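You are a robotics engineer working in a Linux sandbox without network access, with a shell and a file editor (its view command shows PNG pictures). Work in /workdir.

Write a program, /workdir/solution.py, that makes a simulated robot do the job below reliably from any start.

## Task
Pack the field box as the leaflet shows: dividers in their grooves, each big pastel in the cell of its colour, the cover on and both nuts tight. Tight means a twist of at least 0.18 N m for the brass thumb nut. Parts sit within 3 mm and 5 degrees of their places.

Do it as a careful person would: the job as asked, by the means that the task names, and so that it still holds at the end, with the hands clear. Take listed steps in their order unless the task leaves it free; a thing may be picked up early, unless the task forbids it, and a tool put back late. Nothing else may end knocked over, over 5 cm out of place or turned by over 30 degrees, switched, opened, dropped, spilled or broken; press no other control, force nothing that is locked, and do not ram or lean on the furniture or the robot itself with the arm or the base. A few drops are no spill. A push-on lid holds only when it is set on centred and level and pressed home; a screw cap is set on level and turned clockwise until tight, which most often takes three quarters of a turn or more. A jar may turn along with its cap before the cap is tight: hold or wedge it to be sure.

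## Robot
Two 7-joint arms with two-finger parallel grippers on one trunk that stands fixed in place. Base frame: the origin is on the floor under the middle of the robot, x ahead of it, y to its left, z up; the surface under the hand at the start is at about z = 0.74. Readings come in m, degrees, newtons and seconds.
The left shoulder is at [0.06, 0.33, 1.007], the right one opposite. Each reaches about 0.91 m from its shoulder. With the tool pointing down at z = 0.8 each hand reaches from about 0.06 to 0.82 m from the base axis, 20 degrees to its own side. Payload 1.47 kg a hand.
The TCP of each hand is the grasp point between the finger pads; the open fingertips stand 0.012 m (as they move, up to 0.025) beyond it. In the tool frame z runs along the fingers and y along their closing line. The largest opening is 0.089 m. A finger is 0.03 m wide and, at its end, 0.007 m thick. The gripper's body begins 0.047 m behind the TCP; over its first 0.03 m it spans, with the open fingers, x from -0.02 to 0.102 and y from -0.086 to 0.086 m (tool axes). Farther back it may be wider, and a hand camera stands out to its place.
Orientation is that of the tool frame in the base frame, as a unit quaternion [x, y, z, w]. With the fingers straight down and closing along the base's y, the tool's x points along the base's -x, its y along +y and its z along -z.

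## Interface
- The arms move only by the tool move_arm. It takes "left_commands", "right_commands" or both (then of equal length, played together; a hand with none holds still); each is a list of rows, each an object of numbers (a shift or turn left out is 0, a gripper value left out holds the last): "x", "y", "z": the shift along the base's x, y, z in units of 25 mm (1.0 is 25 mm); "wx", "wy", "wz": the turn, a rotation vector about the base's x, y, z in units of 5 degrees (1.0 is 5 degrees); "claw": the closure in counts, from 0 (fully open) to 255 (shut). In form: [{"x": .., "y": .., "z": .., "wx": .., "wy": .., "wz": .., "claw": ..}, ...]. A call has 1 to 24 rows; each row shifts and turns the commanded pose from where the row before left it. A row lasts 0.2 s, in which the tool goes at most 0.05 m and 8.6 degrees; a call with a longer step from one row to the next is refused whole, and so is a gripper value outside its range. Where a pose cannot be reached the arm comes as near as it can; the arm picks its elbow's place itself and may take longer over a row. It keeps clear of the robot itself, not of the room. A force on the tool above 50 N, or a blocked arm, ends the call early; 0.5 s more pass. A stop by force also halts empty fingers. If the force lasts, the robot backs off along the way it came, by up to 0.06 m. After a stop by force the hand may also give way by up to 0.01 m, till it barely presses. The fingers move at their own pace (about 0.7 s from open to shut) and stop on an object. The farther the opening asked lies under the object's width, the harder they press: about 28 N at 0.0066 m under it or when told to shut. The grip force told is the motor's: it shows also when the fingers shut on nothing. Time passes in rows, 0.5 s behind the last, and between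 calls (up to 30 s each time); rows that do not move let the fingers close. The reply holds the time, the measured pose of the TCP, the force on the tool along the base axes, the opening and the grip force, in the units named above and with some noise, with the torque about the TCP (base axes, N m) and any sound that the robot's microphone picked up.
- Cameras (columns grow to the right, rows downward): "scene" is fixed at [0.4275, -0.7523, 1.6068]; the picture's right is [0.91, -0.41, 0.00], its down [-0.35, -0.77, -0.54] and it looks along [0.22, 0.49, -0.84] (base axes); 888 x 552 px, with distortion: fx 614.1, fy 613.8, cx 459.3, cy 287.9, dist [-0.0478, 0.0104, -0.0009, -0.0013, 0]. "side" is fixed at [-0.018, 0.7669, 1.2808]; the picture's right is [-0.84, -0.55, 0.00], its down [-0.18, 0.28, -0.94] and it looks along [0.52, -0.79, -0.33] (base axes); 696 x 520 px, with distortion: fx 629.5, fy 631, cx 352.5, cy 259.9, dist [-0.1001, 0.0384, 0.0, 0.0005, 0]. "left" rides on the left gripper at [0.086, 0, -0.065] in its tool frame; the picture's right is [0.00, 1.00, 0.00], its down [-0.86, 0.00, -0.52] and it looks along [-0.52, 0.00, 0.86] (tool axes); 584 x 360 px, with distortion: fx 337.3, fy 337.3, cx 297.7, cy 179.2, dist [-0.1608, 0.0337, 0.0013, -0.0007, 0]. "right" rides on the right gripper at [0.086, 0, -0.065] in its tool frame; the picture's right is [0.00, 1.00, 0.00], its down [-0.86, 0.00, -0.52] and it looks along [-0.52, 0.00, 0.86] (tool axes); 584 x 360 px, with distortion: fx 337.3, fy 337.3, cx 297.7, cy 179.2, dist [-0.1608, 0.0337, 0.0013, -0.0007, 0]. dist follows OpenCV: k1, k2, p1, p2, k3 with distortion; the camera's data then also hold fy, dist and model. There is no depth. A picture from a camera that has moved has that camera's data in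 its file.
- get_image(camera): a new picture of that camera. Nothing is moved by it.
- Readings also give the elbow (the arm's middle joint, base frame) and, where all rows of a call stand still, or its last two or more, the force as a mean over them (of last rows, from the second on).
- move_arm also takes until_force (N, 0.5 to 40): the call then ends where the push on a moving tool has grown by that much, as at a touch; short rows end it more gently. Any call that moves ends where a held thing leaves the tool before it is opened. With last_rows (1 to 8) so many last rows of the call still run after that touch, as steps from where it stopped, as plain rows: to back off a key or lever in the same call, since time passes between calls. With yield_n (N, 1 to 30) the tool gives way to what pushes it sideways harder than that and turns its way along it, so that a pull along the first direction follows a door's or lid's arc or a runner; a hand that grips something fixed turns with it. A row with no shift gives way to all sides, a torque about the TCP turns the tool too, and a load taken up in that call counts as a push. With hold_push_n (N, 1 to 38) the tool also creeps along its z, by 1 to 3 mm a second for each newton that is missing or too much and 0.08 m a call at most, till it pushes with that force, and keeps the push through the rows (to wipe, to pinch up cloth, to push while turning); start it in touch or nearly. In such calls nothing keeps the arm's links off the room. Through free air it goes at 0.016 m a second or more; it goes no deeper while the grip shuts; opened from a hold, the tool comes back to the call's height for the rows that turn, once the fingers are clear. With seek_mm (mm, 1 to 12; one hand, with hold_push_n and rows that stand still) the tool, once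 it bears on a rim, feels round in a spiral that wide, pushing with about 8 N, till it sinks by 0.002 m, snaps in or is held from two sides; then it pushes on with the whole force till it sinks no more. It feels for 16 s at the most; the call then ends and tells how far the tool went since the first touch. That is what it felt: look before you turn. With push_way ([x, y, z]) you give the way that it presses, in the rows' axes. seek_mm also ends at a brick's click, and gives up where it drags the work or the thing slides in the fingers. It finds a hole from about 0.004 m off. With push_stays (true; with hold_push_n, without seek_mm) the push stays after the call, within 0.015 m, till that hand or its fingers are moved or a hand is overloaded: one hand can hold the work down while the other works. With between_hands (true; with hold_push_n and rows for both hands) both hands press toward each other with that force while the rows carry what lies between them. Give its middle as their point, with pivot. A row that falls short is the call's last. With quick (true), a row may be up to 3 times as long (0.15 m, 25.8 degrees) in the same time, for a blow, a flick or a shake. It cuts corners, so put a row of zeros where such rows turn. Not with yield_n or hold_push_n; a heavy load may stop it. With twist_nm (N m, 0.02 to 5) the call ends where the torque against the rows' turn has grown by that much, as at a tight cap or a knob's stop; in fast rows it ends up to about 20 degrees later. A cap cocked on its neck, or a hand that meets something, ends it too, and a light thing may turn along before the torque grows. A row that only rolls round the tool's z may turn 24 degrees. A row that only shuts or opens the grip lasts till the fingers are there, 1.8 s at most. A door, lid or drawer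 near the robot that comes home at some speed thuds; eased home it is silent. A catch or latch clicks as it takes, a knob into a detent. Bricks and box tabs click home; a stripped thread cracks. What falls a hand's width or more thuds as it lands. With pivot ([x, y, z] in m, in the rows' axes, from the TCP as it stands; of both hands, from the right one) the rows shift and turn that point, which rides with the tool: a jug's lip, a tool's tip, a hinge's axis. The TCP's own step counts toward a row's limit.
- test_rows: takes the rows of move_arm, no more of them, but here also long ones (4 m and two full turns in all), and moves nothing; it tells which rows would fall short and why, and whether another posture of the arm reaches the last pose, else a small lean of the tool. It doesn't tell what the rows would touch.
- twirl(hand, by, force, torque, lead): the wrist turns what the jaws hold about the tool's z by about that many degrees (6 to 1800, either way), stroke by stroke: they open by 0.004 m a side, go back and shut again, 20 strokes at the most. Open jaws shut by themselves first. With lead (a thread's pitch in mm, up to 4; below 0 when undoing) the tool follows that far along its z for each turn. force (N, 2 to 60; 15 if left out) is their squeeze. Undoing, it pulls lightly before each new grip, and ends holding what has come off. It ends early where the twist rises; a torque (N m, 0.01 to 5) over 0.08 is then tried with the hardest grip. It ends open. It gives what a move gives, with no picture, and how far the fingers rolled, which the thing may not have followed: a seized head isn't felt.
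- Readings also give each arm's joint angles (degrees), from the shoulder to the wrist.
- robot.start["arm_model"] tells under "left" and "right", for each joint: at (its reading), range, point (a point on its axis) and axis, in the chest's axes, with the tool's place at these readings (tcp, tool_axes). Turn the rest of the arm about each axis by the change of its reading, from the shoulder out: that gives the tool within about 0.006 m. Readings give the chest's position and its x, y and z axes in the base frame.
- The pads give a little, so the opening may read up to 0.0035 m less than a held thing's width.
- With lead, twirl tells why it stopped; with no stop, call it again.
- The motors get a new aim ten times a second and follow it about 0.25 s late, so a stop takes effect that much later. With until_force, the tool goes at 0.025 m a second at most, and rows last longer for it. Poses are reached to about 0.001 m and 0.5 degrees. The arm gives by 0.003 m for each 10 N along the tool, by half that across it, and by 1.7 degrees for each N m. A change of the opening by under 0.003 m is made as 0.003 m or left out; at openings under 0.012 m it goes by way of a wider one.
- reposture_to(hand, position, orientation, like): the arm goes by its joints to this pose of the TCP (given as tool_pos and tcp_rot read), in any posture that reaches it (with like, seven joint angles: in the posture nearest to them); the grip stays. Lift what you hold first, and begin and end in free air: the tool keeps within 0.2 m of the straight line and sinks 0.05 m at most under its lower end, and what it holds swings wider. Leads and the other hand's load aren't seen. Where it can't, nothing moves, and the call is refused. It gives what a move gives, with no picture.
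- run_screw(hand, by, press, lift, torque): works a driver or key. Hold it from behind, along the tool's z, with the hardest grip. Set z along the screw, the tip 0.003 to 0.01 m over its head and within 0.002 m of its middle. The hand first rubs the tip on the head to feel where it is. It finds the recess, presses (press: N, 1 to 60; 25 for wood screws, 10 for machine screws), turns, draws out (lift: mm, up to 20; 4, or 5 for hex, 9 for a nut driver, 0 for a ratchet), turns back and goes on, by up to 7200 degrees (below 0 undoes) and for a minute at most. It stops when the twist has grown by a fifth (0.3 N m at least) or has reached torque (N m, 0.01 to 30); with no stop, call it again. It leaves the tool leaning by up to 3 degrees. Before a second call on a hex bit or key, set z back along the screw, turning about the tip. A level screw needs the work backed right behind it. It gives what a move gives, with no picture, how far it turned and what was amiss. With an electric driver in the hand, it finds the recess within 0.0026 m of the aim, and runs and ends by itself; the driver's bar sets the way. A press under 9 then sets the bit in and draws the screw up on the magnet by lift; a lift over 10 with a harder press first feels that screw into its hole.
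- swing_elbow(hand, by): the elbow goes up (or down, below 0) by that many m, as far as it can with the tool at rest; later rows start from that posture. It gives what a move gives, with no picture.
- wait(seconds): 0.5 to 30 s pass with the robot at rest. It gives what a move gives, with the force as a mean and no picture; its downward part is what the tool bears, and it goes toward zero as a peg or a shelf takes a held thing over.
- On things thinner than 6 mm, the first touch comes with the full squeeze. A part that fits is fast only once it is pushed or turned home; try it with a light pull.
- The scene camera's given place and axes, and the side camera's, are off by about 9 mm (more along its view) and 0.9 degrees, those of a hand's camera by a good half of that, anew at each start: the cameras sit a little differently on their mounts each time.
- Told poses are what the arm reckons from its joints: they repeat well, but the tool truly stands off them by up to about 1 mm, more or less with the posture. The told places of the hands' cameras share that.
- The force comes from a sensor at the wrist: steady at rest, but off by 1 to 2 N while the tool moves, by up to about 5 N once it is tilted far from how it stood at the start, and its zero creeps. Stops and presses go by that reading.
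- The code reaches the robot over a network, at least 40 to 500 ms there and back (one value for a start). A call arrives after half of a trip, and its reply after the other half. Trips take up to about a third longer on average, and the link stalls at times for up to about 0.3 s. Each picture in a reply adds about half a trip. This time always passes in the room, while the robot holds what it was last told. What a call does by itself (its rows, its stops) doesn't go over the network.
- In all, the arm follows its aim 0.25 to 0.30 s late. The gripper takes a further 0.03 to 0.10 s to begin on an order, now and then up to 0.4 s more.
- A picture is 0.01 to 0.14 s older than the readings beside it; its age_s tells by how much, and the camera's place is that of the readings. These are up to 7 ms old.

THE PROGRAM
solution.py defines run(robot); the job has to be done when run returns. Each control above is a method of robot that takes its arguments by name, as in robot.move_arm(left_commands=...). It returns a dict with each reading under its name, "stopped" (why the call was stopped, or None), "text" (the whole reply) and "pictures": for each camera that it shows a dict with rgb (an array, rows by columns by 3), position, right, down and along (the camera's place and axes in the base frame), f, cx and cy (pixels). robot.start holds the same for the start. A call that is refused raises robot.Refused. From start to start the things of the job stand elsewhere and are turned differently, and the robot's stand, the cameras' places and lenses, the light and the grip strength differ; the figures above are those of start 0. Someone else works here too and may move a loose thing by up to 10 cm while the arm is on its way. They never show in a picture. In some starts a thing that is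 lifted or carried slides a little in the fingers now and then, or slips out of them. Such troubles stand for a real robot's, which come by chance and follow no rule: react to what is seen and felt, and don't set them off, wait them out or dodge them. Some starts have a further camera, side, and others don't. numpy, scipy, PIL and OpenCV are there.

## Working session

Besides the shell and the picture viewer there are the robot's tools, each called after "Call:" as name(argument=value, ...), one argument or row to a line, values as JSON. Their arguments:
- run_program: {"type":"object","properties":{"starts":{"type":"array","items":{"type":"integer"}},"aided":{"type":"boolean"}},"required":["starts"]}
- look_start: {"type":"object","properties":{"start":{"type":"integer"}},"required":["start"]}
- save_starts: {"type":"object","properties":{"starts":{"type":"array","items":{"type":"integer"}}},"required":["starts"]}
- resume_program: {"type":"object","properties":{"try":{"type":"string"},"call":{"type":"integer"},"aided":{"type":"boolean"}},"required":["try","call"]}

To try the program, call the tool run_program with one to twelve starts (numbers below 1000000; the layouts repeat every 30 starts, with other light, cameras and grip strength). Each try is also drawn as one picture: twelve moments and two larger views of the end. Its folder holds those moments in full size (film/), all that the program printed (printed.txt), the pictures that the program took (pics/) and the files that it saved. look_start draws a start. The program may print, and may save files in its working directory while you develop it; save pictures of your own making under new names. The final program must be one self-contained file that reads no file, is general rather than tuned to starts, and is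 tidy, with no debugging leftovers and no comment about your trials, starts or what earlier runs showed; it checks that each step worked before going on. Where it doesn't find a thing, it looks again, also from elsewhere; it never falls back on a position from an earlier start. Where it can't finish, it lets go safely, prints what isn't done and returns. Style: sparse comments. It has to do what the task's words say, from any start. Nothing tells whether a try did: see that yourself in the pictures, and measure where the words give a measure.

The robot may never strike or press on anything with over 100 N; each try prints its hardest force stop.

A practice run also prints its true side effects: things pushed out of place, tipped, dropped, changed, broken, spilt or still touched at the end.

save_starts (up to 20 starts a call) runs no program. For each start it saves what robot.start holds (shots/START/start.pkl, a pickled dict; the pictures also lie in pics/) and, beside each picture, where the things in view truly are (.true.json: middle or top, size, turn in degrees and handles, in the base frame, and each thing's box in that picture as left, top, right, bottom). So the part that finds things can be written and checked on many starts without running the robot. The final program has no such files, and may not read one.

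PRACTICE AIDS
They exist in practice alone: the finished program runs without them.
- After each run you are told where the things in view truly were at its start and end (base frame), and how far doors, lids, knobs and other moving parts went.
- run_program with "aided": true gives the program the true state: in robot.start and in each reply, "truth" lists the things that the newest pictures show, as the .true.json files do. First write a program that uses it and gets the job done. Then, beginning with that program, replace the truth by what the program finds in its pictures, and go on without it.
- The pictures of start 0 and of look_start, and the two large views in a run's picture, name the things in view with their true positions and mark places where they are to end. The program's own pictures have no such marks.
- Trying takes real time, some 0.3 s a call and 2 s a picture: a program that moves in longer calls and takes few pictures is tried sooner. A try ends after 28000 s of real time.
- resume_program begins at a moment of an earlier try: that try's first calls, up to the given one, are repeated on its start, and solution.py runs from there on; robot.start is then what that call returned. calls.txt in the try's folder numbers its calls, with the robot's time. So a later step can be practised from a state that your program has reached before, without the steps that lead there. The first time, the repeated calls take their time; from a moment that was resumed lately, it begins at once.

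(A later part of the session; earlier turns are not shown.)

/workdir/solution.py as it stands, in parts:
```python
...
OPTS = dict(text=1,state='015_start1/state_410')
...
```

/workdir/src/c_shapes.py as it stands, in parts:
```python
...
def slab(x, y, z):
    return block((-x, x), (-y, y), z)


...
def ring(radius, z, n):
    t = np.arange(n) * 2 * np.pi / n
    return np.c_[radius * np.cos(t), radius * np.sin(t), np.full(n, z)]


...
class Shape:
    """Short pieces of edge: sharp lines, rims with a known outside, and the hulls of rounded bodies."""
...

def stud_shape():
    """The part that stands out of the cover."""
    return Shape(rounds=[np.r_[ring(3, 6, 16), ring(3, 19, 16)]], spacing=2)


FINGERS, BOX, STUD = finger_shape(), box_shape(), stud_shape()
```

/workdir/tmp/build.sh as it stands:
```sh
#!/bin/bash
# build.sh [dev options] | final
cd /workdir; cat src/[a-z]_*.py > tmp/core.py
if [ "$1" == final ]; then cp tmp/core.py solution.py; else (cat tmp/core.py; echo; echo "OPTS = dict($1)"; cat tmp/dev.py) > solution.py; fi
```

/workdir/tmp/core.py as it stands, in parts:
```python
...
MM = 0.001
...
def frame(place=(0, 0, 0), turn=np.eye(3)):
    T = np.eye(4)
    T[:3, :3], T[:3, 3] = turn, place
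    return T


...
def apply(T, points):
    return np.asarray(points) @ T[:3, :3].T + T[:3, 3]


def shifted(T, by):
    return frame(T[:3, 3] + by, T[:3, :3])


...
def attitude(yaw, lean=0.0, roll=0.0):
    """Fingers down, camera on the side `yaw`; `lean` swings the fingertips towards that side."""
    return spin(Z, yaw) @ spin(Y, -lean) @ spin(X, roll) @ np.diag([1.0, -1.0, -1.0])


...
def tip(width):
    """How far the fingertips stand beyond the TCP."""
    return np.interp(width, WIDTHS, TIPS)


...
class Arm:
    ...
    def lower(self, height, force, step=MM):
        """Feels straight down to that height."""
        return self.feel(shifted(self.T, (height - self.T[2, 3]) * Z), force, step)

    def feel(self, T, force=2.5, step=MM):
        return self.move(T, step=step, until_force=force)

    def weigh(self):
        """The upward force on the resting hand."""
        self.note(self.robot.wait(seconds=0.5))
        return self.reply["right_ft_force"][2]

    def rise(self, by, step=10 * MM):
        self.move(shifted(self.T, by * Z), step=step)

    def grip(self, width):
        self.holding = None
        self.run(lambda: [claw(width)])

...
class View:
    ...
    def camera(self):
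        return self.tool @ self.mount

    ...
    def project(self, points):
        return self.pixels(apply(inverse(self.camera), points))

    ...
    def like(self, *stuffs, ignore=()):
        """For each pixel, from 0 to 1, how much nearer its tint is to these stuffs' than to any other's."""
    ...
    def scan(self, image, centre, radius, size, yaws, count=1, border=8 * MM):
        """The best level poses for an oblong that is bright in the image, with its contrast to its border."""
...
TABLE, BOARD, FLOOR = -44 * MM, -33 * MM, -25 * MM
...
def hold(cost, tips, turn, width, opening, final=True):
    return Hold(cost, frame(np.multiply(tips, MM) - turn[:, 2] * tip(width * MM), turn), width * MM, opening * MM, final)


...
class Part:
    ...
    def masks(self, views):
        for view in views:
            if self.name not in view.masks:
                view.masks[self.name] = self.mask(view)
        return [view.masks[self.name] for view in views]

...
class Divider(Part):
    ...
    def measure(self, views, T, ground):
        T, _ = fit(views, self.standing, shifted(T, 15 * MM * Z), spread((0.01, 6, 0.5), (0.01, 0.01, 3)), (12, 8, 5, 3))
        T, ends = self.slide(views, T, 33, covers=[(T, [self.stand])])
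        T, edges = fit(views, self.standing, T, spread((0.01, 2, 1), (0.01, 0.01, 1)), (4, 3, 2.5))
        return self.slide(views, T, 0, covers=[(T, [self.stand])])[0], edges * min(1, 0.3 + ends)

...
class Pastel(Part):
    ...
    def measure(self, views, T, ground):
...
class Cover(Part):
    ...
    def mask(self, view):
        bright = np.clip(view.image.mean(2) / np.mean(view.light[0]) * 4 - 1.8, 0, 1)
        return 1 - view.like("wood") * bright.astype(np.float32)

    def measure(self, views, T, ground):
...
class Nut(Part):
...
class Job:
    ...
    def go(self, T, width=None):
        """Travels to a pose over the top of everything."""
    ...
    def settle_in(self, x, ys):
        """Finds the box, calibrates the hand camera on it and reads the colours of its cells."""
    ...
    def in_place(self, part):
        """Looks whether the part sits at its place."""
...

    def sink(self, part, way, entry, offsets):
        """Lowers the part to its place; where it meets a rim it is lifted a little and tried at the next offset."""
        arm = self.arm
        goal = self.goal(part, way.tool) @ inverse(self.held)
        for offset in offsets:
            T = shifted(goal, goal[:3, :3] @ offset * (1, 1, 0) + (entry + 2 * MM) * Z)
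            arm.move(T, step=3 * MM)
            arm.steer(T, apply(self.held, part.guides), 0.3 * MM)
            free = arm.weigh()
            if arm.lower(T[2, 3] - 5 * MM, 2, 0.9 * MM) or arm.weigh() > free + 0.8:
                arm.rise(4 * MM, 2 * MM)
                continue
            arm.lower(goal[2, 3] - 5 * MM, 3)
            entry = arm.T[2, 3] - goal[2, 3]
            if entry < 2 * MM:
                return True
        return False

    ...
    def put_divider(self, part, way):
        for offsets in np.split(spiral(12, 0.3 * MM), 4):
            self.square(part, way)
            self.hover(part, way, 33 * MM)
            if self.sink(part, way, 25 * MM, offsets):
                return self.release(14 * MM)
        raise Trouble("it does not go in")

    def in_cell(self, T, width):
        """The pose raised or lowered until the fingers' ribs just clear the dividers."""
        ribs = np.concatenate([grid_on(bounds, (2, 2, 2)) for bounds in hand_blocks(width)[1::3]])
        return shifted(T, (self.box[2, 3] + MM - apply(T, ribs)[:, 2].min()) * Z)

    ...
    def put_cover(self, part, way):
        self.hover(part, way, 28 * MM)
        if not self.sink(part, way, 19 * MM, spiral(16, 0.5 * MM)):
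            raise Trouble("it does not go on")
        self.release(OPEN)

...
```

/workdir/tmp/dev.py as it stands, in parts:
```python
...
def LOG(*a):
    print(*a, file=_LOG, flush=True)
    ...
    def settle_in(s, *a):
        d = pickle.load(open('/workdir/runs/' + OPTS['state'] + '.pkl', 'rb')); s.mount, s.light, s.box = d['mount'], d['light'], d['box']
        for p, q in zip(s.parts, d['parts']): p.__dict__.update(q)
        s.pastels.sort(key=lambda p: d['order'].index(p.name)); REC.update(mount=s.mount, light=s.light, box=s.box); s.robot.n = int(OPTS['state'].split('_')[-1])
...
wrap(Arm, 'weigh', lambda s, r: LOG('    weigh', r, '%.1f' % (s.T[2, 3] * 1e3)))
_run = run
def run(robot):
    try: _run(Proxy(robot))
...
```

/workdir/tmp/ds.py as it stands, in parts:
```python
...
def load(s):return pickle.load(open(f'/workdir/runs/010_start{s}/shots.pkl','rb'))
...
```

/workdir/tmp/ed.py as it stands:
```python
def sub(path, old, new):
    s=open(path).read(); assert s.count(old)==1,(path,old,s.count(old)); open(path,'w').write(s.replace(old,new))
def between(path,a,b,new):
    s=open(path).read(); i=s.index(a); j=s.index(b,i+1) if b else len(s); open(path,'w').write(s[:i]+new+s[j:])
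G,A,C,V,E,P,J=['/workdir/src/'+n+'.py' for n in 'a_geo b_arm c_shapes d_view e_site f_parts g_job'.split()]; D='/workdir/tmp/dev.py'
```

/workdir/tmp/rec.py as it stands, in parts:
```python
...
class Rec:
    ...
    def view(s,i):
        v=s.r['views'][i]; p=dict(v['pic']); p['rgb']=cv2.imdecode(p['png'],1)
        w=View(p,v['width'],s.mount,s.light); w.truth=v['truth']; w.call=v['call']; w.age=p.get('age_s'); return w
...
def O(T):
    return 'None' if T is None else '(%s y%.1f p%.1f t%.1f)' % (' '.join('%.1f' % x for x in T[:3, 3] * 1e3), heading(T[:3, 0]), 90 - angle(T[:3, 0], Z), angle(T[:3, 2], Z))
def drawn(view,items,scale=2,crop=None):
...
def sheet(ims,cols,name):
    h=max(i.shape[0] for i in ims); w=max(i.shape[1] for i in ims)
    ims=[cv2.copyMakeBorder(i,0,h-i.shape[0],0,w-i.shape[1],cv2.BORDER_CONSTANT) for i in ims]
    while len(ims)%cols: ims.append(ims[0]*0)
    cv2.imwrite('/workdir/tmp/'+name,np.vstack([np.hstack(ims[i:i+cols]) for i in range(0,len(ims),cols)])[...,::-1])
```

Call:
resume_program(
  try="015_start1",
  call=410,
  aided=true,
)

```text
start 1: the program ran to its end; ended at 983 s after 168 calls; force stops 0; side effects: none; picture: runs/016_start1/film.png
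truly, at the start (base frame, m): long divider middle [0.598, -0.2, 0.763], turned -90.0 degrees; short divider middle [0.613, 0.06, 0.763], turned -90.0 degrees; short divider middle [0.555, 0.06, 0.763], turned -90.0 degrees; short divider middle [0.568, -0.46, 0.763], turned -90.0 degrees; big yellow pastel middle [0.519, -0.53, 0.761], turned -41.0 degrees; big orange pastel middle [0.768, -0.541, 0.761], turned 0.0 degrees; big red pastel middle [0.668, -0.37, 0.761], turned 0.0 degrees; big brown pastel middle [0.768, -0.427, 0.761], turned 0.0 degrees; big green pastel middle [0.524, -0.412, 0.761], turned 75.0 degrees; big teal pastel middle [0.768, -0.37, 0.761], turned 0.0 degrees; big blue pastel middle [0.768, -0.484, 0.761], turned 0.0 degrees; big purple pastel middle [0.626, -0.432, 0.761], turned 69.0 degrees; field box cover middle [0.741, 0.055, 0.767], turned -90.0 degrees; brass thumb nut middle [0.482, -0.227, 0.747], turned 104.0 degrees; brass thumb nut middle [0.498, -0.055, 0.747], turned 49.0 degrees
truly, at the end (base frame, m): long divider middle [0.73, -0.201, 0.771], turned 90.0 degrees; short divider middle [0.73, -0.156, 0.771], turned -180.0 degrees; short divider middle [0.73, -0.245, 0.771], turned -180.0 degrees; short divider middle [0.729, -0.201, 0.771], turned 0.0 degrees; big yellow pastel middle [0.693, -0.135, 0.769], turned -1.0 degrees; big orange pastel middle [0.694, -0.18, 0.769], turned 0.0 degrees; big red pastel middle [0.692, -0.221, 0.769], turned 0.0 degrees; big brown pastel middle [0.694, -0.269, 0.77], turned 0.0 degrees; big green pastel middle [0.766, -0.137, 0.769], turned -2.0 degrees; big teal pastel middle [0.764, -0.179, 0.769], turned -2.0 degrees; big blue pastel middle [0.764, -0.224, 0.769], turned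 -1.0 degrees; big purple pastel middle [0.766, -0.267, 0.769], turned 0.0 degrees; field box cover middle [0.729, -0.2, 0.801], turned -90.0 degrees; brass thumb nut middle [0.482, -0.227, 0.747], turned 104.0 degrees; brass thumb nut middle [0.498, -0.055, 0.747], turned 49.0 degrees; walnut field box middle [0.73, -0.201, 0.777], turned -90.0 degrees
cover: it is not in sight
cover: it is not in sight
cover: it is not in sight
Not done: ['cover', 'nut', 'nut']
```

```bash
cd /workdir && head -40 runs/016_start1/log.txt | cut -c1-200
```

```text
== cover call 410 t=683 real=432
      412 view 0
      414 view 1
      416 view 2
      418 view 3
      420 view 4
      422 view 5
      424 view 6
all cover (741.0 55.4 756.2 y-0.0 p-0.0 t0.3); nut (498.3 -54.9 747.2 y-0.0 p-0.0 t0.0); nut (482.0 -227.1 747.2 y0.0 p-0.0 t0.0);
      426 view 7
      428 view 8
  located cover (740.7 55.2 755.8 y179.9 p0.5 t0.5)  ERR(-0.2 0.2 -0.7 y-0.1 tilt0)
  chose 0.00 [738.0 55.2 777.9|0.0 -21.5 -0.1] rel [-2.9 0.0 22.1|0.0 -22.0 0.0] (0.079, 0.089, True) [ 23  64  28  48 -41  53  53]
      431 view 9
    432 feel [734.8 55.2 785.1|0.1 -21.6 -0.1] e [-0.3  0.  -0.2] [ 0.1 -0.  -0. ] F [0.4, -0.3, 0.1] T [0.04, 0.06, 0.02] w 88.3  
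    433 feel [738.2 54.4 777.8|0.1 -21.4 -0.1] e [ 0.2 -0.8 -0.1] [ 0.1  0.1 -0. ] F [0.3, -0.4, -0.3] T [0.06, 0.03, 0.04] w 88.3  
    434 grip 0.0 -> 80.0 25.6
      439 view 10
   held [0.7 -0.3 0.1|-0.0 1.1 0.1] 0.70  ERR(1.2 0.2 -0.6 y-0.4 tilt1)
    441 steered [-0.   0.3  0.1  0.3]
    weigh -1.9 831.3
    443 feel [726.6 -200.6 826.2|0.1 -23.1 0.0] e [ 0.  -0.5 -0.3] [-0.  -0.   0.1] F [0.8, -0.5, -1.7] T [0.05, 0.0, 0.09] w 80.0  
    weigh -2.2 826.5
    445 feel [726.6 -200.0 815.7|-0.5 -23.0 -0.1] e [-0.4  0.4 10.2] [-0.1  0.   0.1] F [0.5, -0.5, -1.5] T [0.07, 0.05, 0.05] w 80.0 TOUCH 
    451 steered [-0.1  0.1  0.   0.1]
    weigh -1.9 818.0
    453 feel [726.2 -201.0 814.3|0.2 -23.1 -0.1] e [ 0.1 -0.3  1.6] [0. 0. 0.] F [0.3, -0.4, -1.8] T [0.06, 0.02, 0.03] w 80.0 TOUCH 
    456 steered [-0.3 -0.1 -0.2 -0.1]
    weigh -1.9 817.7
    458 feel [726.7 -199.6 813.9|0.1 -23.0 -0.1] e [ 0.1 -0.1  1.2] [-0.1  0.1 -0. ] F [0.1, -0.7, -0.4] T [0.14, 0.13, 0.08] w 80.0  
    weigh -0.7 813.7
    469 steered [ 0.1 -0.  -0.1 -0. ]
    weigh -1.8 818.0
    471 feel [726.9 -201.0 817.5|0.1 -23.0 -0.1] e [ 0.1 -0.1  4.8] [ 0.2 -0.   0. ] F [0.6, 1.3, -2.2] T [0.06, 0.06, 0.03] w 80.0 TOUCH 
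    476 steered [ 0.  -0.2  0.3 -0.2]
    weigh -2.0 817.7
    478 feel [725.8 -199.1 816.4|-0.0 -23.0 -0.1] e [0.1 1.2 3.7] [0.  0.1 0. ] F [1.7, -0.9, -2.1] T [0.04, 0.02, 0.0] w 80.0 TOUCH 
    490 steered [0.2 0.5 0.1 0.5]
    weigh -1.8 818.2
    492 feel [727.5 -199.3 814.4|0.0 -23.4 -0.0] e [0.2 0.  1.7] [0. 0. 0.] F [0.3, -0.5, -1.5] T [0.07, 0.05, 0.04] w 80.0 TOUCH 
```

```bash
cd /workdir && cat > tmp/t1.py <<'EOF'
from rec import *
r=Rec('016_start1')
vs=[r.view(i) for i in range(4)]
c=Cover('cover',None)
d=pickle.load(open('/workdir/runs/015_start1/state_410.pkl','rb'))
print(O(d['parts'][0]['pose']))
ims=[]
for pair in (vs[:2],vs[2:]):
    centre=d['parts'][0]['pose'][:3,3].copy(); centre[2]=r.box[2,3]+BOARD+c.rise
    found=[f for v,m in zip(pair,c.masks(pair)) for f in v.scan(m,centre,.04,c.size,c.yaws,3)]
    for s,T in found:
        T2,q=c.measure(pair,T,None); print('%.2f'%s,O(T),O(T2),'%.2f'%q)
    for v,m in zip(pair,c.masks(pair)): ims+= [v.rgb.astype(np.uint8), np.uint8(np.dstack([m]*3)*255)]
sheet(ims,4,'a.png')
EOF
cd tmp && python t1.py
```

```text
(741.0 55.4 756.1 y0.0 p-0.3 t0.3)
0.37 (737.0 49.9 777.2 y168.0 p0.0 t0.0) (741.1 52.2 758.0 y175.3 p-0.5 t2.3) 0.31
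0.34 (759.5 61.9 777.2 y42.0 p0.0 t0.0) (755.3 66.2 756.9 y42.7 p0.3 t0.4) 0.16
0.24 (741.5 70.9 777.2 y174.0 p0.0 t0.0) (740.9 68.0 755.8 y180.0 p0.6 t0.6) 0.59
0.35 (746.0 63.4 777.2 y0.0 p0.0 t0.0) (740.8 55.6 756.0 y-0.0 p-0.3 t0.3) 0.84
0.25 (744.5 42.4 777.2 y168.0 p0.0 t0.0) (744.5 52.6 757.6 y173.1 p-0.8 t0.9) 0.27
0.21 (729.5 84.4 777.2 y90.0 p0.0 t0.0) (722.1 87.4 753.7 y90.4 p1.0 t1.8) 0.38
0.18 (759.5 27.4 777.2 y48.0 p0.0 t0.0) (753.6 35.5 758.0 y49.3 p-0.6 t0.8) 0.24
0.15 (746.0 42.4 777.2 y36.0 p0.0 t0.0) (742.6 46.8 757.1 y35.4 p0.1 t0.3) 0.25
0.10 (737.0 24.4 777.2 y126.0 p0.0 t0.0) (742.4 28.3 757.4 y126.3 p0.2 t0.6) 0.20
0.06 (759.5 69.4 777.2 y42.0 p0.0 t0.0) (762.7 63.6 757.0 y42.4 p-0.9 t1.0) 0.20
0.05 (746.0 84.4 777.2 y42.0 p0.0 t0.0) (746.8 82.3 758.8 y44.5 p-0.6 t1.2) 0.18
0.04 (768.5 87.4 777.2 y96.0 p0.0 t0.0) (770.2 87.0 756.9 y90.3 p-0.6 t0.7) 0.25
```

View /workdir/tmp/a.png

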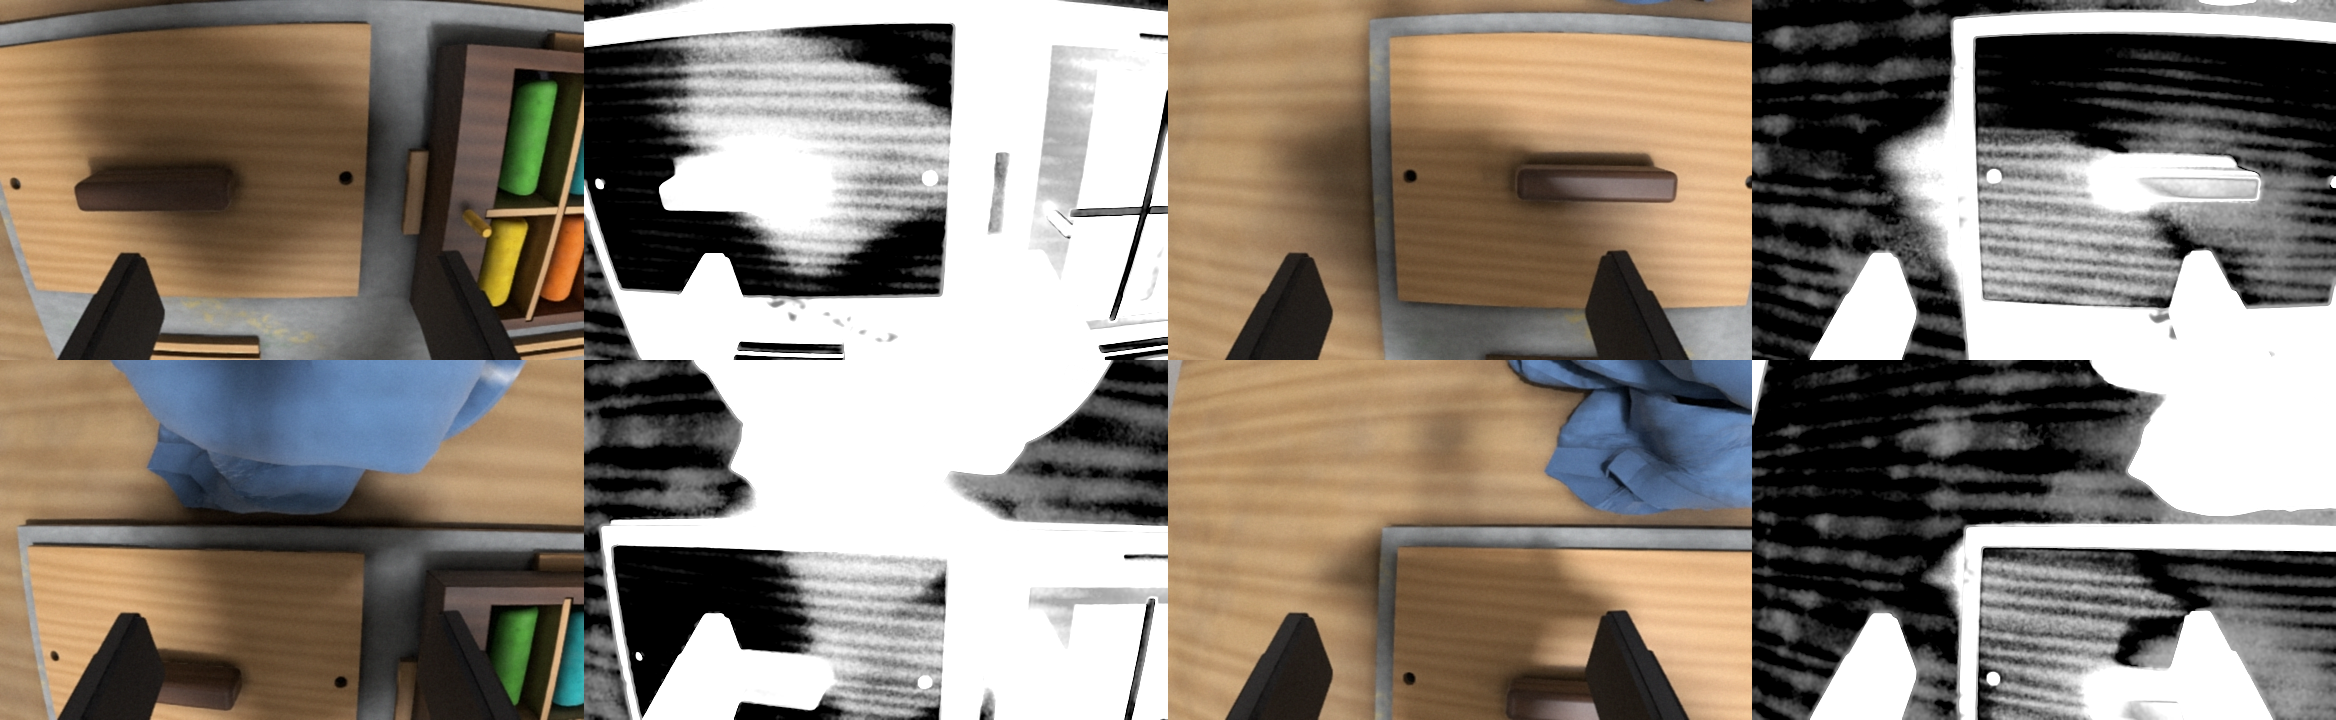

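```bash
cd /workdir && cat > tmp/e1.py <<'EOF'
from ed import *
sub(P, '''        bright = np.clip(view.image.mean(2) / np.mean(view.light[0]) * 4 - 1.8, 0, 1)
        return 1 - view.like("wood") * bright.astype(np.float32)
''', '''        level = view.image.mean(2) + 1
        around = cv2.morphologyEx(level, cv2.MORPH_CLOSE, np.ones((61, 61)))
        return 1 - view.like("wood", "brass") * np.clip(level / around * 5 - 3.2, 0, 1)
''')
sub(J, "def sink(self, part, way, entry, offsets):", "def sink(self, part, way, entry, slack, offsets):")
sub(J, "if entry < 2 * MM:", "if entry < slack:")
sub(J, "self.sink(part, way, 25 * MM, offsets)", "self.sink(part, way, 25 * MM, 2 * MM, offsets)")
sub(J, "self.sink(part, way, 19 * MM, spiral", "self.sink(part, way, 19 * MM, 6 * MM, spiral")
sub(D, "p.__dict__.update(q)", "p.__dict__.update({k: v for k, v in q.items() if k != 'target' or isinstance(p, Pastel)})")
EOF
cd tmp && python e1.py && python t1.py && cd .. && bash tmp/build.sh "text=1,state='015_start1/state_410'"
```

```text
(741.0 55.4 756.1 y0.0 p-0.3 t0.3)
0.53 (743.0 54.4 777.2 y0.0 p0.0 t0.0) (740.8 55.6 756.0 y-0.0 p-0.3 t0.3) 0.84
0.30 (743.0 75.4 777.2 y6.0 p0.0 t0.0) (740.9 68.0 755.8 y-0.0 p-0.6 t0.6) 0.59
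0.26 (761.0 63.4 777.2 y42.0 p0.0 t0.0) (755.4 60.4 757.8 y42.7 p0.5 t0.9) 0.18
0.40 (743.0 55.9 777.2 y0.0 p0.0 t0.0) (740.8 55.6 756.0 y-0.0 p-0.3 t0.3) 0.84
0.22 (744.5 34.9 777.2 y162.0 p0.0 t0.0) (746.3 39.8 758.0 y162.2 p0.2 t0.5) 0.20
0.21 (743.0 76.9 777.2 y12.0 p0.0 t0.0) (741.2 70.3 756.1 y1.8 p-0.6 t2.6) 0.39
0.16 (758.0 27.4 777.2 y42.0 p0.0 t0.0) (751.1 32.2 757.4 y42.8 p0.2 t0.4) 0.22
0.15 (740.0 46.9 777.2 y42.0 p0.0 t0.0) (735.2 48.8 757.5 y42.8 p1.1 t1.1) 0.22
0.10 (737.0 24.4 777.2 y126.0 p0.0 t0.0) (742.4 28.3 757.4 y126.3 p0.2 t0.6) 0.20
0.07 (749.0 79.9 777.2 y48.0 p0.0 t0.0) (749.2 79.2 755.8 y47.6 p0.5 t0.5) 0.17
0.07 (764.0 66.4 777.2 y48.0 p0.0 t0.0) (760.5 64.3 756.2 y48.5 p2.0 t2.0) 0.21
0.02 (740.0 61.9 777.2 y144.0 p0.0 t0.0) (734.0 66.3 756.6 y145.0 p0.8 t0.8) 0.17
```

Call:
resume_program(
  try="015_start1",
  call=410,
  aided=true,
)

```text
start 1: the program ran to its end; ended at 1186 s after 119 calls; force stops 0; side effects: none; picture: runs/017_start1/film.png
truly, at the start (base frame, m): long divider middle [0.598, -0.2, 0.763], turned -90.0 degrees; short divider middle [0.613, 0.06, 0.763], turned -90.0 degrees; short divider middle [0.555, 0.06, 0.763], turned -90.0 degrees; short divider middle [0.568, -0.46, 0.763], turned -90.0 degrees; big yellow pastel middle [0.519, -0.53, 0.761], turned -41.0 degrees; big orange pastel middle [0.768, -0.541, 0.761], turned 0.0 degrees; big red pastel middle [0.668, -0.37, 0.761], turned 0.0 degrees; big brown pastel middle [0.768, -0.427, 0.761], turned 0.0 degrees; big green pastel middle [0.524, -0.412, 0.761], turned 75.0 degrees; big teal pastel middle [0.768, -0.37, 0.761], turned 0.0 degrees; big blue pastel middle [0.768, -0.484, 0.761], turned 0.0 degrees; big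 purple pastel middle [0.626, -0.432, 0.761], turned 69.0 degrees; field box cover middle [0.741, 0.055, 0.767], turned -90.0 degrees; brass thumb nut middle [0.482, -0.227, 0.747], turned 104.0 degrees; brass thumb nut middle [0.498, -0.055, 0.747], turned 49.0 degrees
truly, at the end (base frame, m): long divider middle [0.73, -0.201, 0.771], turned 90.0 degrees; short divider middle [0.73, -0.156, 0.771], turned -180.0 degrees; short divider middle [0.731, -0.245, 0.771], turned -180.0 degrees; short divider middle [0.73, -0.201, 0.771], turned 0.0 degrees; big yellow pastel middle [0.693, -0.135, 0.769], turned -1.0 degrees; big orange pastel middle [0.694, -0.18, 0.769], turned 1.0 degrees; big red pastel middle [0.692, -0.221, 0.769], turned 0.0 degrees; big brown pastel middle [0.695, -0.269, 0.77], turned 1.0 degrees; big green pastel middle [0.766, -0.137, 0.769], turned -2.0 degrees; big teal pastel middle [0.764, -0.179, 0.769], turned -2.0 degrees; big blue pastel middle [0.764, -0.224, 0.769], turned -1.0 degrees; big purple pastel middle [0.767, -0.267, 0.769], turned 1.0 degrees; field box cover middle [0.73, -0.2, 0.801], turned -90.0 degrees; brass thumb nut middle [0.73, -0.101, 0.798], turned 77.0 degrees; brass thumb nut middle [0.731, -0.3, 0.798], turned 137.0 degrees; walnut field box middle [0.73, -0.201, 0.777], turned -90.0 degrees
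Not done: []
```

```bash
cd /workdir && cut -c1-420 runs/017_start1/log.txt | grep -v "^left\|^right_\(joint\|elbow\|grasp\|gripper\)\|^chest\|^time_s\|view [0-9]" | head -130
```

```text
== cover call 410 t=683 real=0
  located cover (740.5 55.4 756.0 y-0.0 p-0.3 t0.3)  ERR(-0.4 0.4 -0.5 y-0.0 tilt0)
  chose 0.00 [737.8 55.4 778.1|-0.0 -21.7 -0.0] rel [-2.9 0.0 22.1|0.0 -22.0 0.0] (0.079, 0.089, True) [ 35  61   2  49 -13  48  44]
    418 feel [734.8 54.9 785.9|-0.1 -21.6 0.2] e [-0.  -0.5  0.4] [-0.2  0.1  0.2] F [0.1, -0.3, -0.1] T [0.05, 0.0, 0.03] w 88.3  
    419 feel [737.3 56.0 777.7|-0.1 -21.6 0.2] e [-0.5  0.6 -0.4] [-0.2  0.1  0.2] F [0.4, -0.2, 0.0] T [0.03, 0.05, 0.02] w 88.3  
    420 grip 0.0 -> 80.0 25.7
   held [1.3 -0.5 -0.2|-0.2 1.4 0.3] 0.71  ERR(1.3 0.6 -1.0 y0.2 tilt1)
    436 steered [-0.   0.2 -0.1  0.2]
    weigh -1.8 833.4
    438 feel [726.4 -200.2 828.7|0.2 -23.4 -0.2] e [ 0.6 -0.2  0.3] [ 0.   0.  -0.1] F [0.5, -0.3, -1.7] T [0.05, 0.06, 0.03] w 80.0  
    weigh -1.6 828.8
    440 feel [726.7 -199.9 812.6|0.1 -23.3 -0.1] e [0.4 0.3 5.2] [-0.1  0.1  0.1] F [0.3, -0.2, -1.6] T [0.03, 0.03, 0.02] w 80.0 TOUCH 
    441 grip 88.7 -> 88.7 0.0
  in place cover True [-0.1 0.3 -0.1|-0.1 0.6 -0.0] 0.79  OFF(-1.0 1.0 10.5 y0) ERR(0.8 -0.3 -0.4 y0.1 tilt0)
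== nut call 447 t=733 real=47
  located nut (498.0 -54.8 747.0 y-0.0 p-0.0 t0.0)  ERR(-0.0 0.2 0.0 y41.0 tilt0)
  chose 5.33 [494.0 -54.8 767.7|-0.0 0.0 -0.0] rel [-4.0 0.0 20.6|0.0 0.0 0.0] (0.025, 0.038, False) [ 13   9  25 131  -7  28   3]
    455 feel [494.5 -54.3 776.0|0.1 0.2 -0.0] e [0.5 0.5 0.3] [0.1 0.2 0. ] F [-0.1, -0.5, 0.0] T [0.07, -0.02, 0.01] w 38.7  
    456 feel [493.2 -55.2 767.6|0.0 -0.2 0.0] e [-0.8 -0.4 -0.1] [ 0.  -0.2  0. ] F [0.2, -0.4, 0.2] T [0.06, 0.01, 0.0] w 38.7  
    457 grip 0.0 -> 26.0 25.6
    462 feel [553.1 -46.7 778.5|0.1 0.4 -60.4] e [0.3 0.3 3.3] [0.3 0.5 0.2] F [0.1, -0.3, 0.0] T [0.05, -0.01, 0.01] w 26.0 TOUCH 
    463 grip 38.0 -> 38.1 0.1
  located nut (554.9 -51.1 758.1 y0.0 p-0.0 t0.0)  ERR(-0.1 -0.1 0.1 y11.0 tilt0)
  chose 0.00 [554.9 -51.1 778.7|-0.0 0.0 30.0] rel [0.0 0.0 20.6|0.0 0.0 0.0] (0.025, 0.038, True) [ 31  40   3  78 -16  62 102]
    473 feel [554.8 -51.6 786.4|-0.1 0.3 29.9] e [-0.1 -0.5 -0.3] [-0.1  0.3 -0.1] F [0.1, -0.4, 0.1] T [0.06, 0.0, 0.01] w 38.7  
    474 feel [554.8 -50.9 778.4|-0.1 -0.3 29.9] e [-0.1  0.2 -0.3] [-0.1 -0.3 -0.1] F [-0.2, -0.4, -0.1] T [0.07, -0.04, 0.01] w 38.7  
    475 grip 0.0 -> 26.0 26.1
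   held [0.2 -0.1 -0.0|0.0 -0.0 0.0] 0.93  ERR(0.5 0.6 -0.9 y41.4 tilt0)
   stud [0.9 0.4 -0.0|-0.0 0.0 -0.0] 0.82
    480 steered [-0.3 -0. ]
    weigh -0.3 834.3
    482 feel [731.4 -299.9 830.0|0.1 -0.1 -17.4] e [-0.2  0.3 14.8] [0. 0. 0.] F [-0.2, -0.2, -0.5] T [0.03, -0.03, 0.01] w 26.0 TOUCH 
    weigh -0.5 830.5
      484 twirl None t=844 [0.7315, -0.2997, 0.829] time_s: 844.4
right_tool_pos: [0.7315, -0.2997, 0.829]
right_tcp_rot: [0.988, -0.156, 0.0, -0.002]
right_ft_force: [0.1, -0.2, 0.0]
right_mean force: [-0.02, -0.08, 0.07]
right_torque: [0.03, 0.0, 0.01]
fingers rolled: 720.0
strokes: 6 ['fingers rolled: 720.0', 'strokes: 6'] [0.03, 0.0, 0.01]
      486 twirl None t=895 [0.7314, -0.2997, 0.8268] time_s: 895.0
right_tool_pos: [0.7314, -0.2997, 0.8268]
right_tcp_rot: [0.988, -0.154, 0.002, 0.005]
right_ft_force: [0.0, -0.4, 0.0]
right_mean force: [-0.15, -0.41, -0.03]
right_torque: [0.06, -0.02, 0.01]
fingers rolled: 720.0
strokes: 6 ['fingers rolled: 720.0', 'strokes: 6'] [0.06, -0.02, 0.01]
      488 twirl None t=945 [0.7321, -0.3, 0.8254] time_s: 945.4
right_tool_pos: [0.7321, -0.3, 0.8254]
right_tcp_rot: [0.988, -0.154, -0.005, 0.003]
right_ft_force: [-0.5, -0.4, 0.1]
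right_mean force: [-0.26, -0.37, -0.06]
right_torque: [0.06, -0.08, 0.01]
fingers rolled: 720.0
strokes: 6 ['fingers rolled: 720.0', 'strokes: 6'] [0.06, -0.08, 0.01]
      490 twirl the twist at the wrist rose to the torque asked for t=973 [0.731, -0.2997, 0.8254] time_s: 972.6
right_tool_pos: [0.731, -0.2997, 0.8254]
right_tcp_rot: [0.977, 0.215, 0.001, -0.001]
right_ft_force: [-0.2, -0.4, 0.0]
right_mean force: [-0.11, -0.34, -0.03]
right_torque: [0.06, -0.04, 0.01]
fingers rolled: 191.0
strokes: 4
stopped: the twist at the wrist rose to the torque asked for ['fingers rolled: 191.0', 'strokes: 4'] [0.06, -0.04, 0.01]
  in place nut True [-0.3 0.4 0.3|-0.3 1.0 -0.0] 0.92  OFF(0.0 1.0 0.0 y-43) ERR(-0.3 -0.2 -0.0 y43.1 tilt0)
== nut call 495 t=979 real=399
  located nut (481.9 -226.8 747.0 y0.0 p-0.0 t0.0)  ERR(-0.1 0.2 -0.0 y-14.0 tilt0)
  chose 0.00 [481.9 -226.8 767.6|-0.0 0.0 15.0] rel [0.0 0.0 20.6|0.0 0.0 0.0] (0.025, 0.038, True) [ 10   0  13 141 -11  27  33]
    503 feel [482.1 -226.5 775.5|-0.4 -0.2 14.9] e [ 0.2  0.3 -0.1] [-0.4 -0.2 -0.1] F [-0.1, -0.3, -0.1] T [0.05, -0.02, 0.01] w 38.1  
    504 feel [482.3 -226.7 767.3|0.0 -0.3 15.1] e [ 0.4  0.1 -0.3] [ 0.  -0.3  0.1] F [0.1, -0.4, -0.1] T [0.07, 0.0, 0.02] w 38.1  
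    505 grip 0.0 -> 26.0 25.6
   held [0.0 -0.0 -0.0|-0.0 -0.0 0.0] 0.95  ERR(-0.1 0.9 -0.9 y1.9 tilt1)
   stud [0.9 -0.4 -0.0|-0.0 0.0 0.0] 0.80
    513 steered [0.  0.1]
    weigh -0.5 834.0
    515 feel [731.3 -100.8 824.5|0.5 0.3 -1.1] e [-0.6  0.2  9.3] [0. 0. 0.] F [0.0, -0.4, -0.2] T [0.08, -0.02, 0.02] w 26.0 TOUCH 
    weigh 0.0 824.5
      517 twirl None t=1062 [0.7304, -0.1003, 0.8217] time_s: 1061.5
right_tool_pos: [0.7304, -0.1003, 0.8217]
right_tcp_rot: [1.0, -0.015, -0.005, -0.006]
right_ft_force: [-0.2, -0.3, -0.2]
right_mean force: [-0.07, -0.35, -0.22]
right_torque: [0.05, -0.03, 0.01]
fingers rolled: 720.0
strokes: 6 ['fingers rolled: 720.0', 'strokes: 6'] [0.05, -0.03, 0.01]
      519 twirl None t=1112 [0.7301, -0.0999, 0.8195] time_s: 1112.4
right_tool_pos: [0.7301, -0.0999, 0.8195]
right_tcp_rot: [1.0, -0.011, -0.005, 0.004]
right_ft_force: [0.1, -0.2, 0.1]
right_mean force: [-0.04, -0.32, -0.01]
right_torque: [0.04, 0.0, 0.01]
fingers rolled: 720.0
strokes: 6 ['fingers rolled: 720.0', 'strokes: 6'] [0.04, 0.0, 0.01]
      521 twirl None t=1164 [0.7296, -0.1005, 0.8176] time_s: 1163.7
right_tool_pos: [0.7296, -0.1005, 0.8176]
right_tcp_rot: [1.0, -0.009, -0.004, -0.001]
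right_ft_force: [-0.1, -0.2, 0.1]
right_mean force: [-0.03, -0.12, -0.05]
right_torque: [0.03, -0.01, 0.01]
fingers rolled: 720.0
strokes: 6 ['fingers rolled: 720.0', 'strokes: 6'] [0.03, -0.01, 0.01]
      523 twirl the twist at the wrist rose to the torque asked for t=1179 [0.7314, -0.1004, 0.8165] time_s: 1178.7
right_tool_pos: [0.7314, -0.1004, 0.8165]
right_tcp_rot: [0.996, 0.084, -0.001, 0.001]
right_ft_force: [-0.1, -0.1, 0.1]
right_mean force: [-0.02, -0.06, 0.05]
right_torque: [0.02, -0.02, 0.01]
fingers rolled: 44.0
strokes: 2
stopped: the twist at the wrist rose to the torque asked for ['fingers rolled: 44.0', 'strokes: 2'] [0.02, -0.02, 0.01]
  in place nut True [-0.9 -0.5 0.5|-0.6 0.3 0.0] 0.91  OFF(0.0 0.0 0.0 y-13) ERR(-0.2 -0.1 0.2 y13.1 tilt0)
END t=1186 cpu=7 []
```

View /workdir/runs/017_start1/film.png

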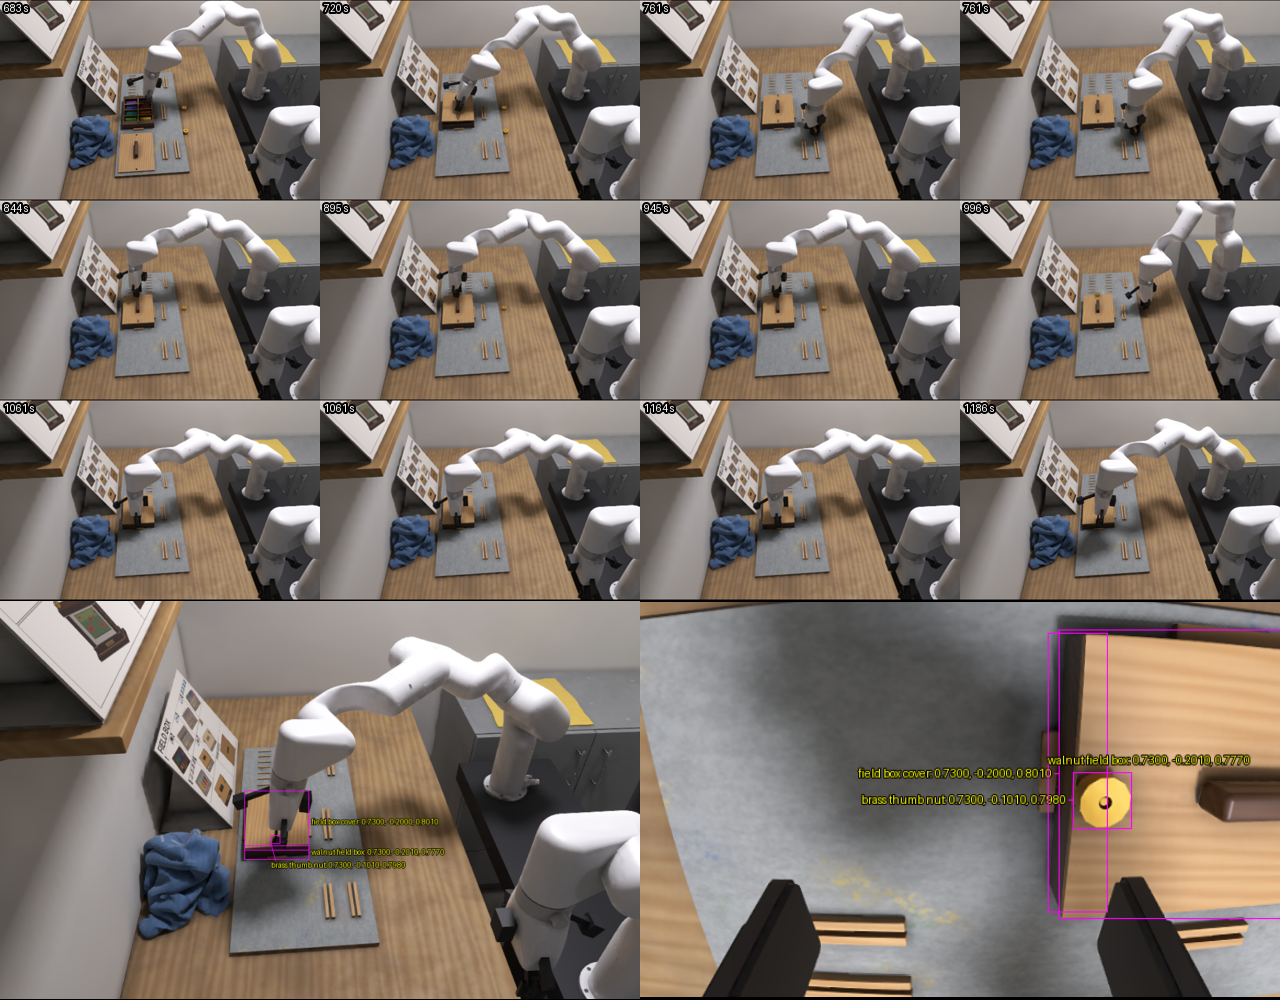

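```bash
cd /workdir && cat > tmp/t1.py <<'EOF'
from rec import *
r=Rec('017_start1')
ims=[]
for e in r.events:
    if e['kind']=='held' and e['name']=='nut':
        v=r.view(e['view']); y=-.1 if e['T'][1,3]<-.2 else .1
        S=frame(apply(e['box'],(0,y,0))); print(O(S), O(v.tool), v.camera[:3,3])
        u=v.project(S[:3,3]+.012*Z).astype(int)
        ims+=[drawn(v,[],6,(u[0]-45,u[1]-50,u[0]+45,u[1]+35)),drawn(v,[(STUD,S,(0,255,0)),(Nut.shape,e['T'],(255,0,0))],6,(u[0]-45,u[1]-50,u[0]+45,u[1]+35))]
    if e['kind']=='placed' and e['name']=='cover':
        for i in (e['view']-1,e['view']):
            v=r.view(i)
            for y in (-.1,.1):
                S=frame(apply(e['box'],(0,y,0)))
                u=v.project(S[:3,3]+.012*Z).astype(int)
                if 45<u[0]<540: ims+=[drawn(v,[],6,(u[0]-45,u[1]-50,u[0]+45,u[1]+35)),drawn(v,[(STUD,S,(0,255,0))],6,(u[0]-45,u[1]-50,u[0]+45,u[1]+35))]
sheet(ims,4,'a.png')
EOF
cd tmp && python t1.py
```

```text
(731.0 -300.6 784.2 y0.0 p0.0 t0.0) (731.0 -300.5 853.9 y-14.7 p0.4 t179.6) [ 0.81160871 -0.32502723  0.91578177]
(730.6 -100.6 784.2 y0.0 p0.0 t0.0) (731.1 -101.2 854.0 y-0.2 p0.1 t179.7) [ 0.815555   -0.10445423  0.91550972]
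```

View /workdir/tmp/a.png

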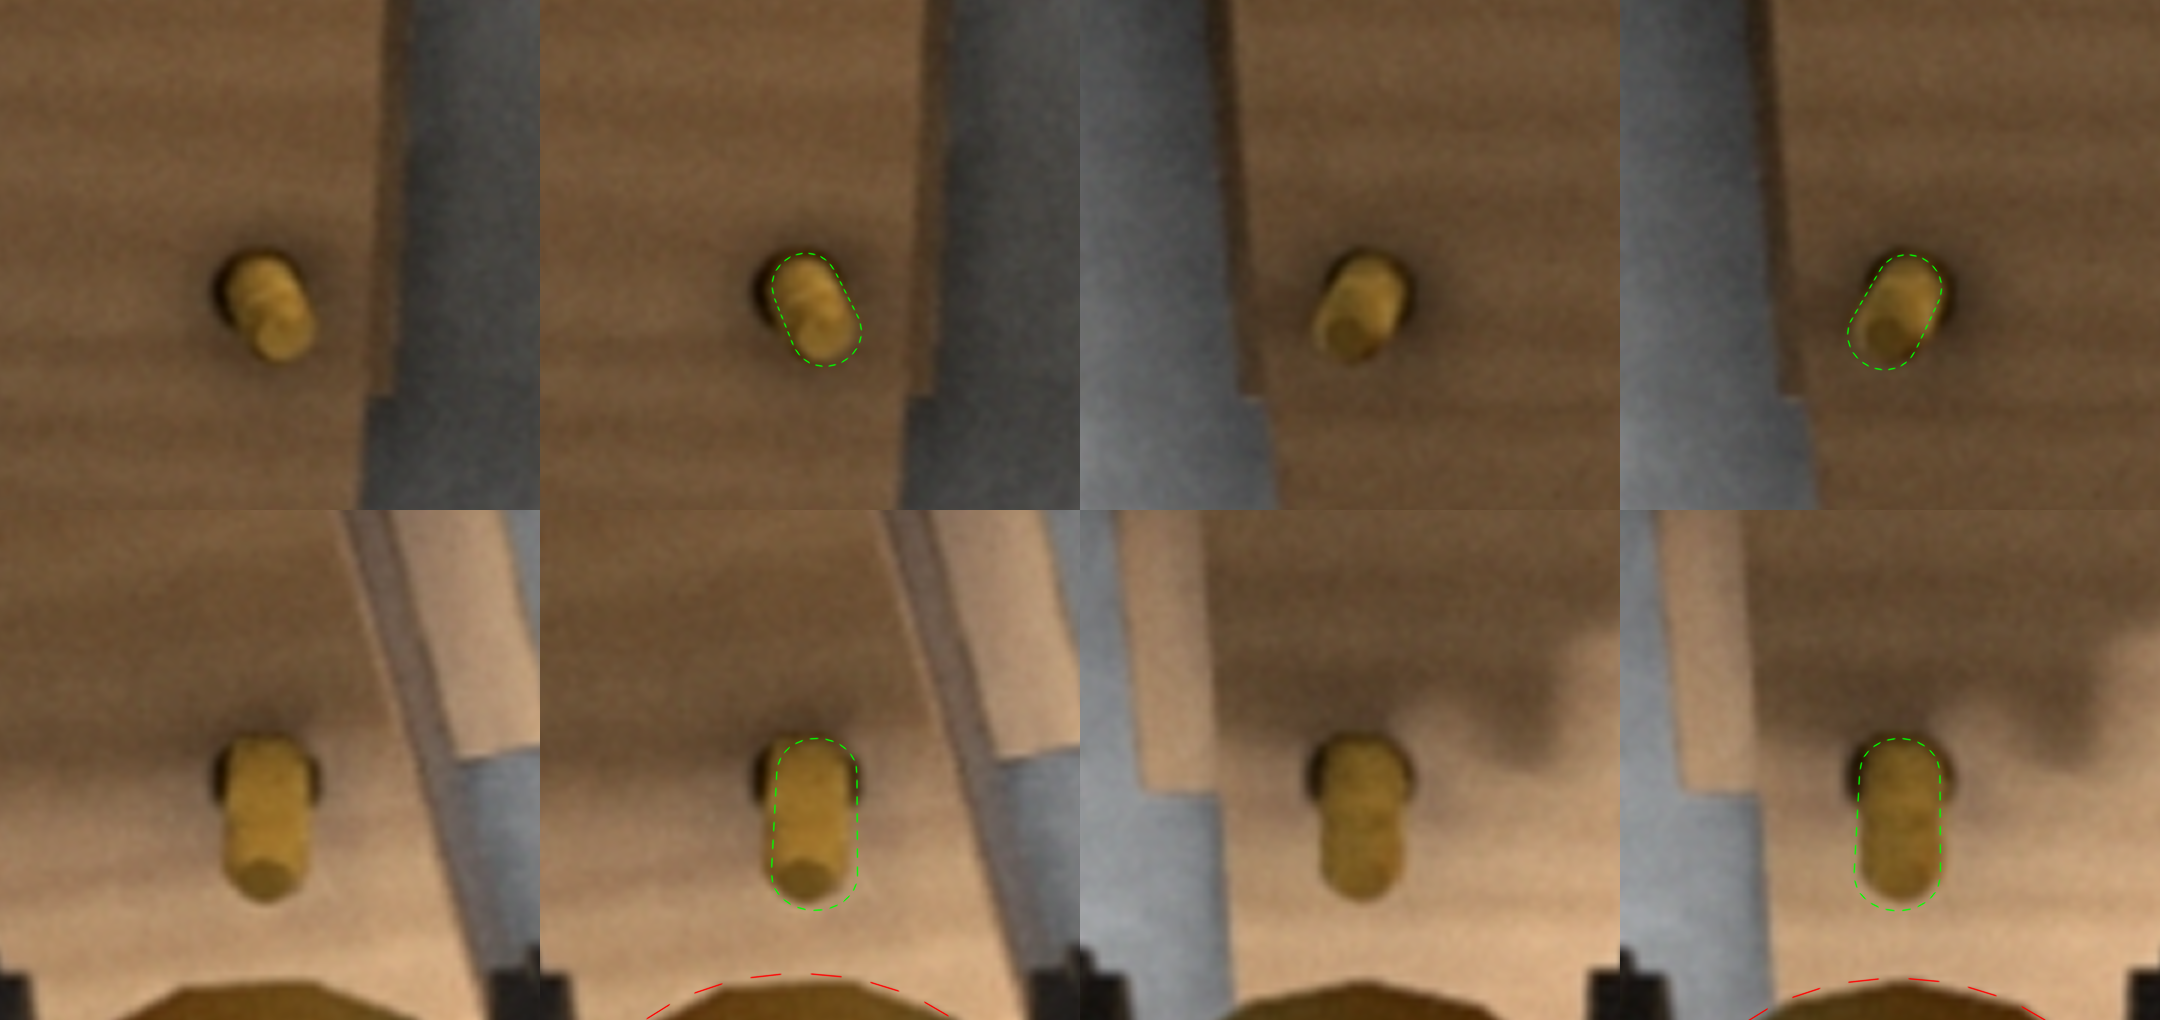

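```bash
cd /workdir && cat > tmp/e1.py <<'EOF'
from ed import *
between(C, "def stud_shape", "FINGERS, BOX", '''def stud_shape():
    """The part that stands out of the cover, with the origin where the nut's middle belongs."""
    return Shape([], [slab(20, 20, (-20, -6))], [np.r_[ring(3, -14, 16), ring(3, 4.5, 16), ring(2, 5.5, 16)]], spacing=2)


''')
sub(D, "_run = run\n", "if OPTS.get('test'): exec(open('/workdir/tmp/%s.py' % OPTS['test']).read())\n_run = run\n")
EOF
cat > tmp/x_pinch.py <<'EOF'
def work(s):
    s.settle_in(); arm = s.arm
    for i, lean, squeeze in ((0, 35, 0), (1, 25, 0), (4, 35, 0), (5, 45, 0), (6, 15, 0), (2, 35, 14)):
        part = s.pastels[i]; s.in_place(part)
        turn = attitude(0, lean)
        way = hold(0, (0, 0, 7) + turn @ (15, 0, 0), turn, 17, 24)
        T = s.in_cell(s.box @ part.target @ way.tool, way.width)
        s.go(shifted(T, 15 * MM * Z), way.opening)
        arm.feel(shifted(T, -5 * MM * Z), 3); LOG('depth', (arm.T[2, 3] - T[2, 3]) * 1e3, 'lowest', apply(arm.T, (-.015, 0, tip(.02)))[2] * 1e3)
        arm.grip(squeeze * MM); z = arm.T[2, 3]
        if arm.width > 8 * MM:
            arm.rise(30 * MM, 2 * MM); LOG('lifted', lean, arm.width, arm.weigh()); s.view(); LOG([t for t in s.robot.truth if part.name in t['name']])
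            arm.lower(z, 3, 2 * MM)
        arm.grip(way.opening); arm.rise(25 * MM)
Job.work = work
EOF
cd tmp && python e1.py && cd .. && bash tmp/build.sh "test='x_pinch',state='015_start1/state_410'"
```

```text
(no output)
```

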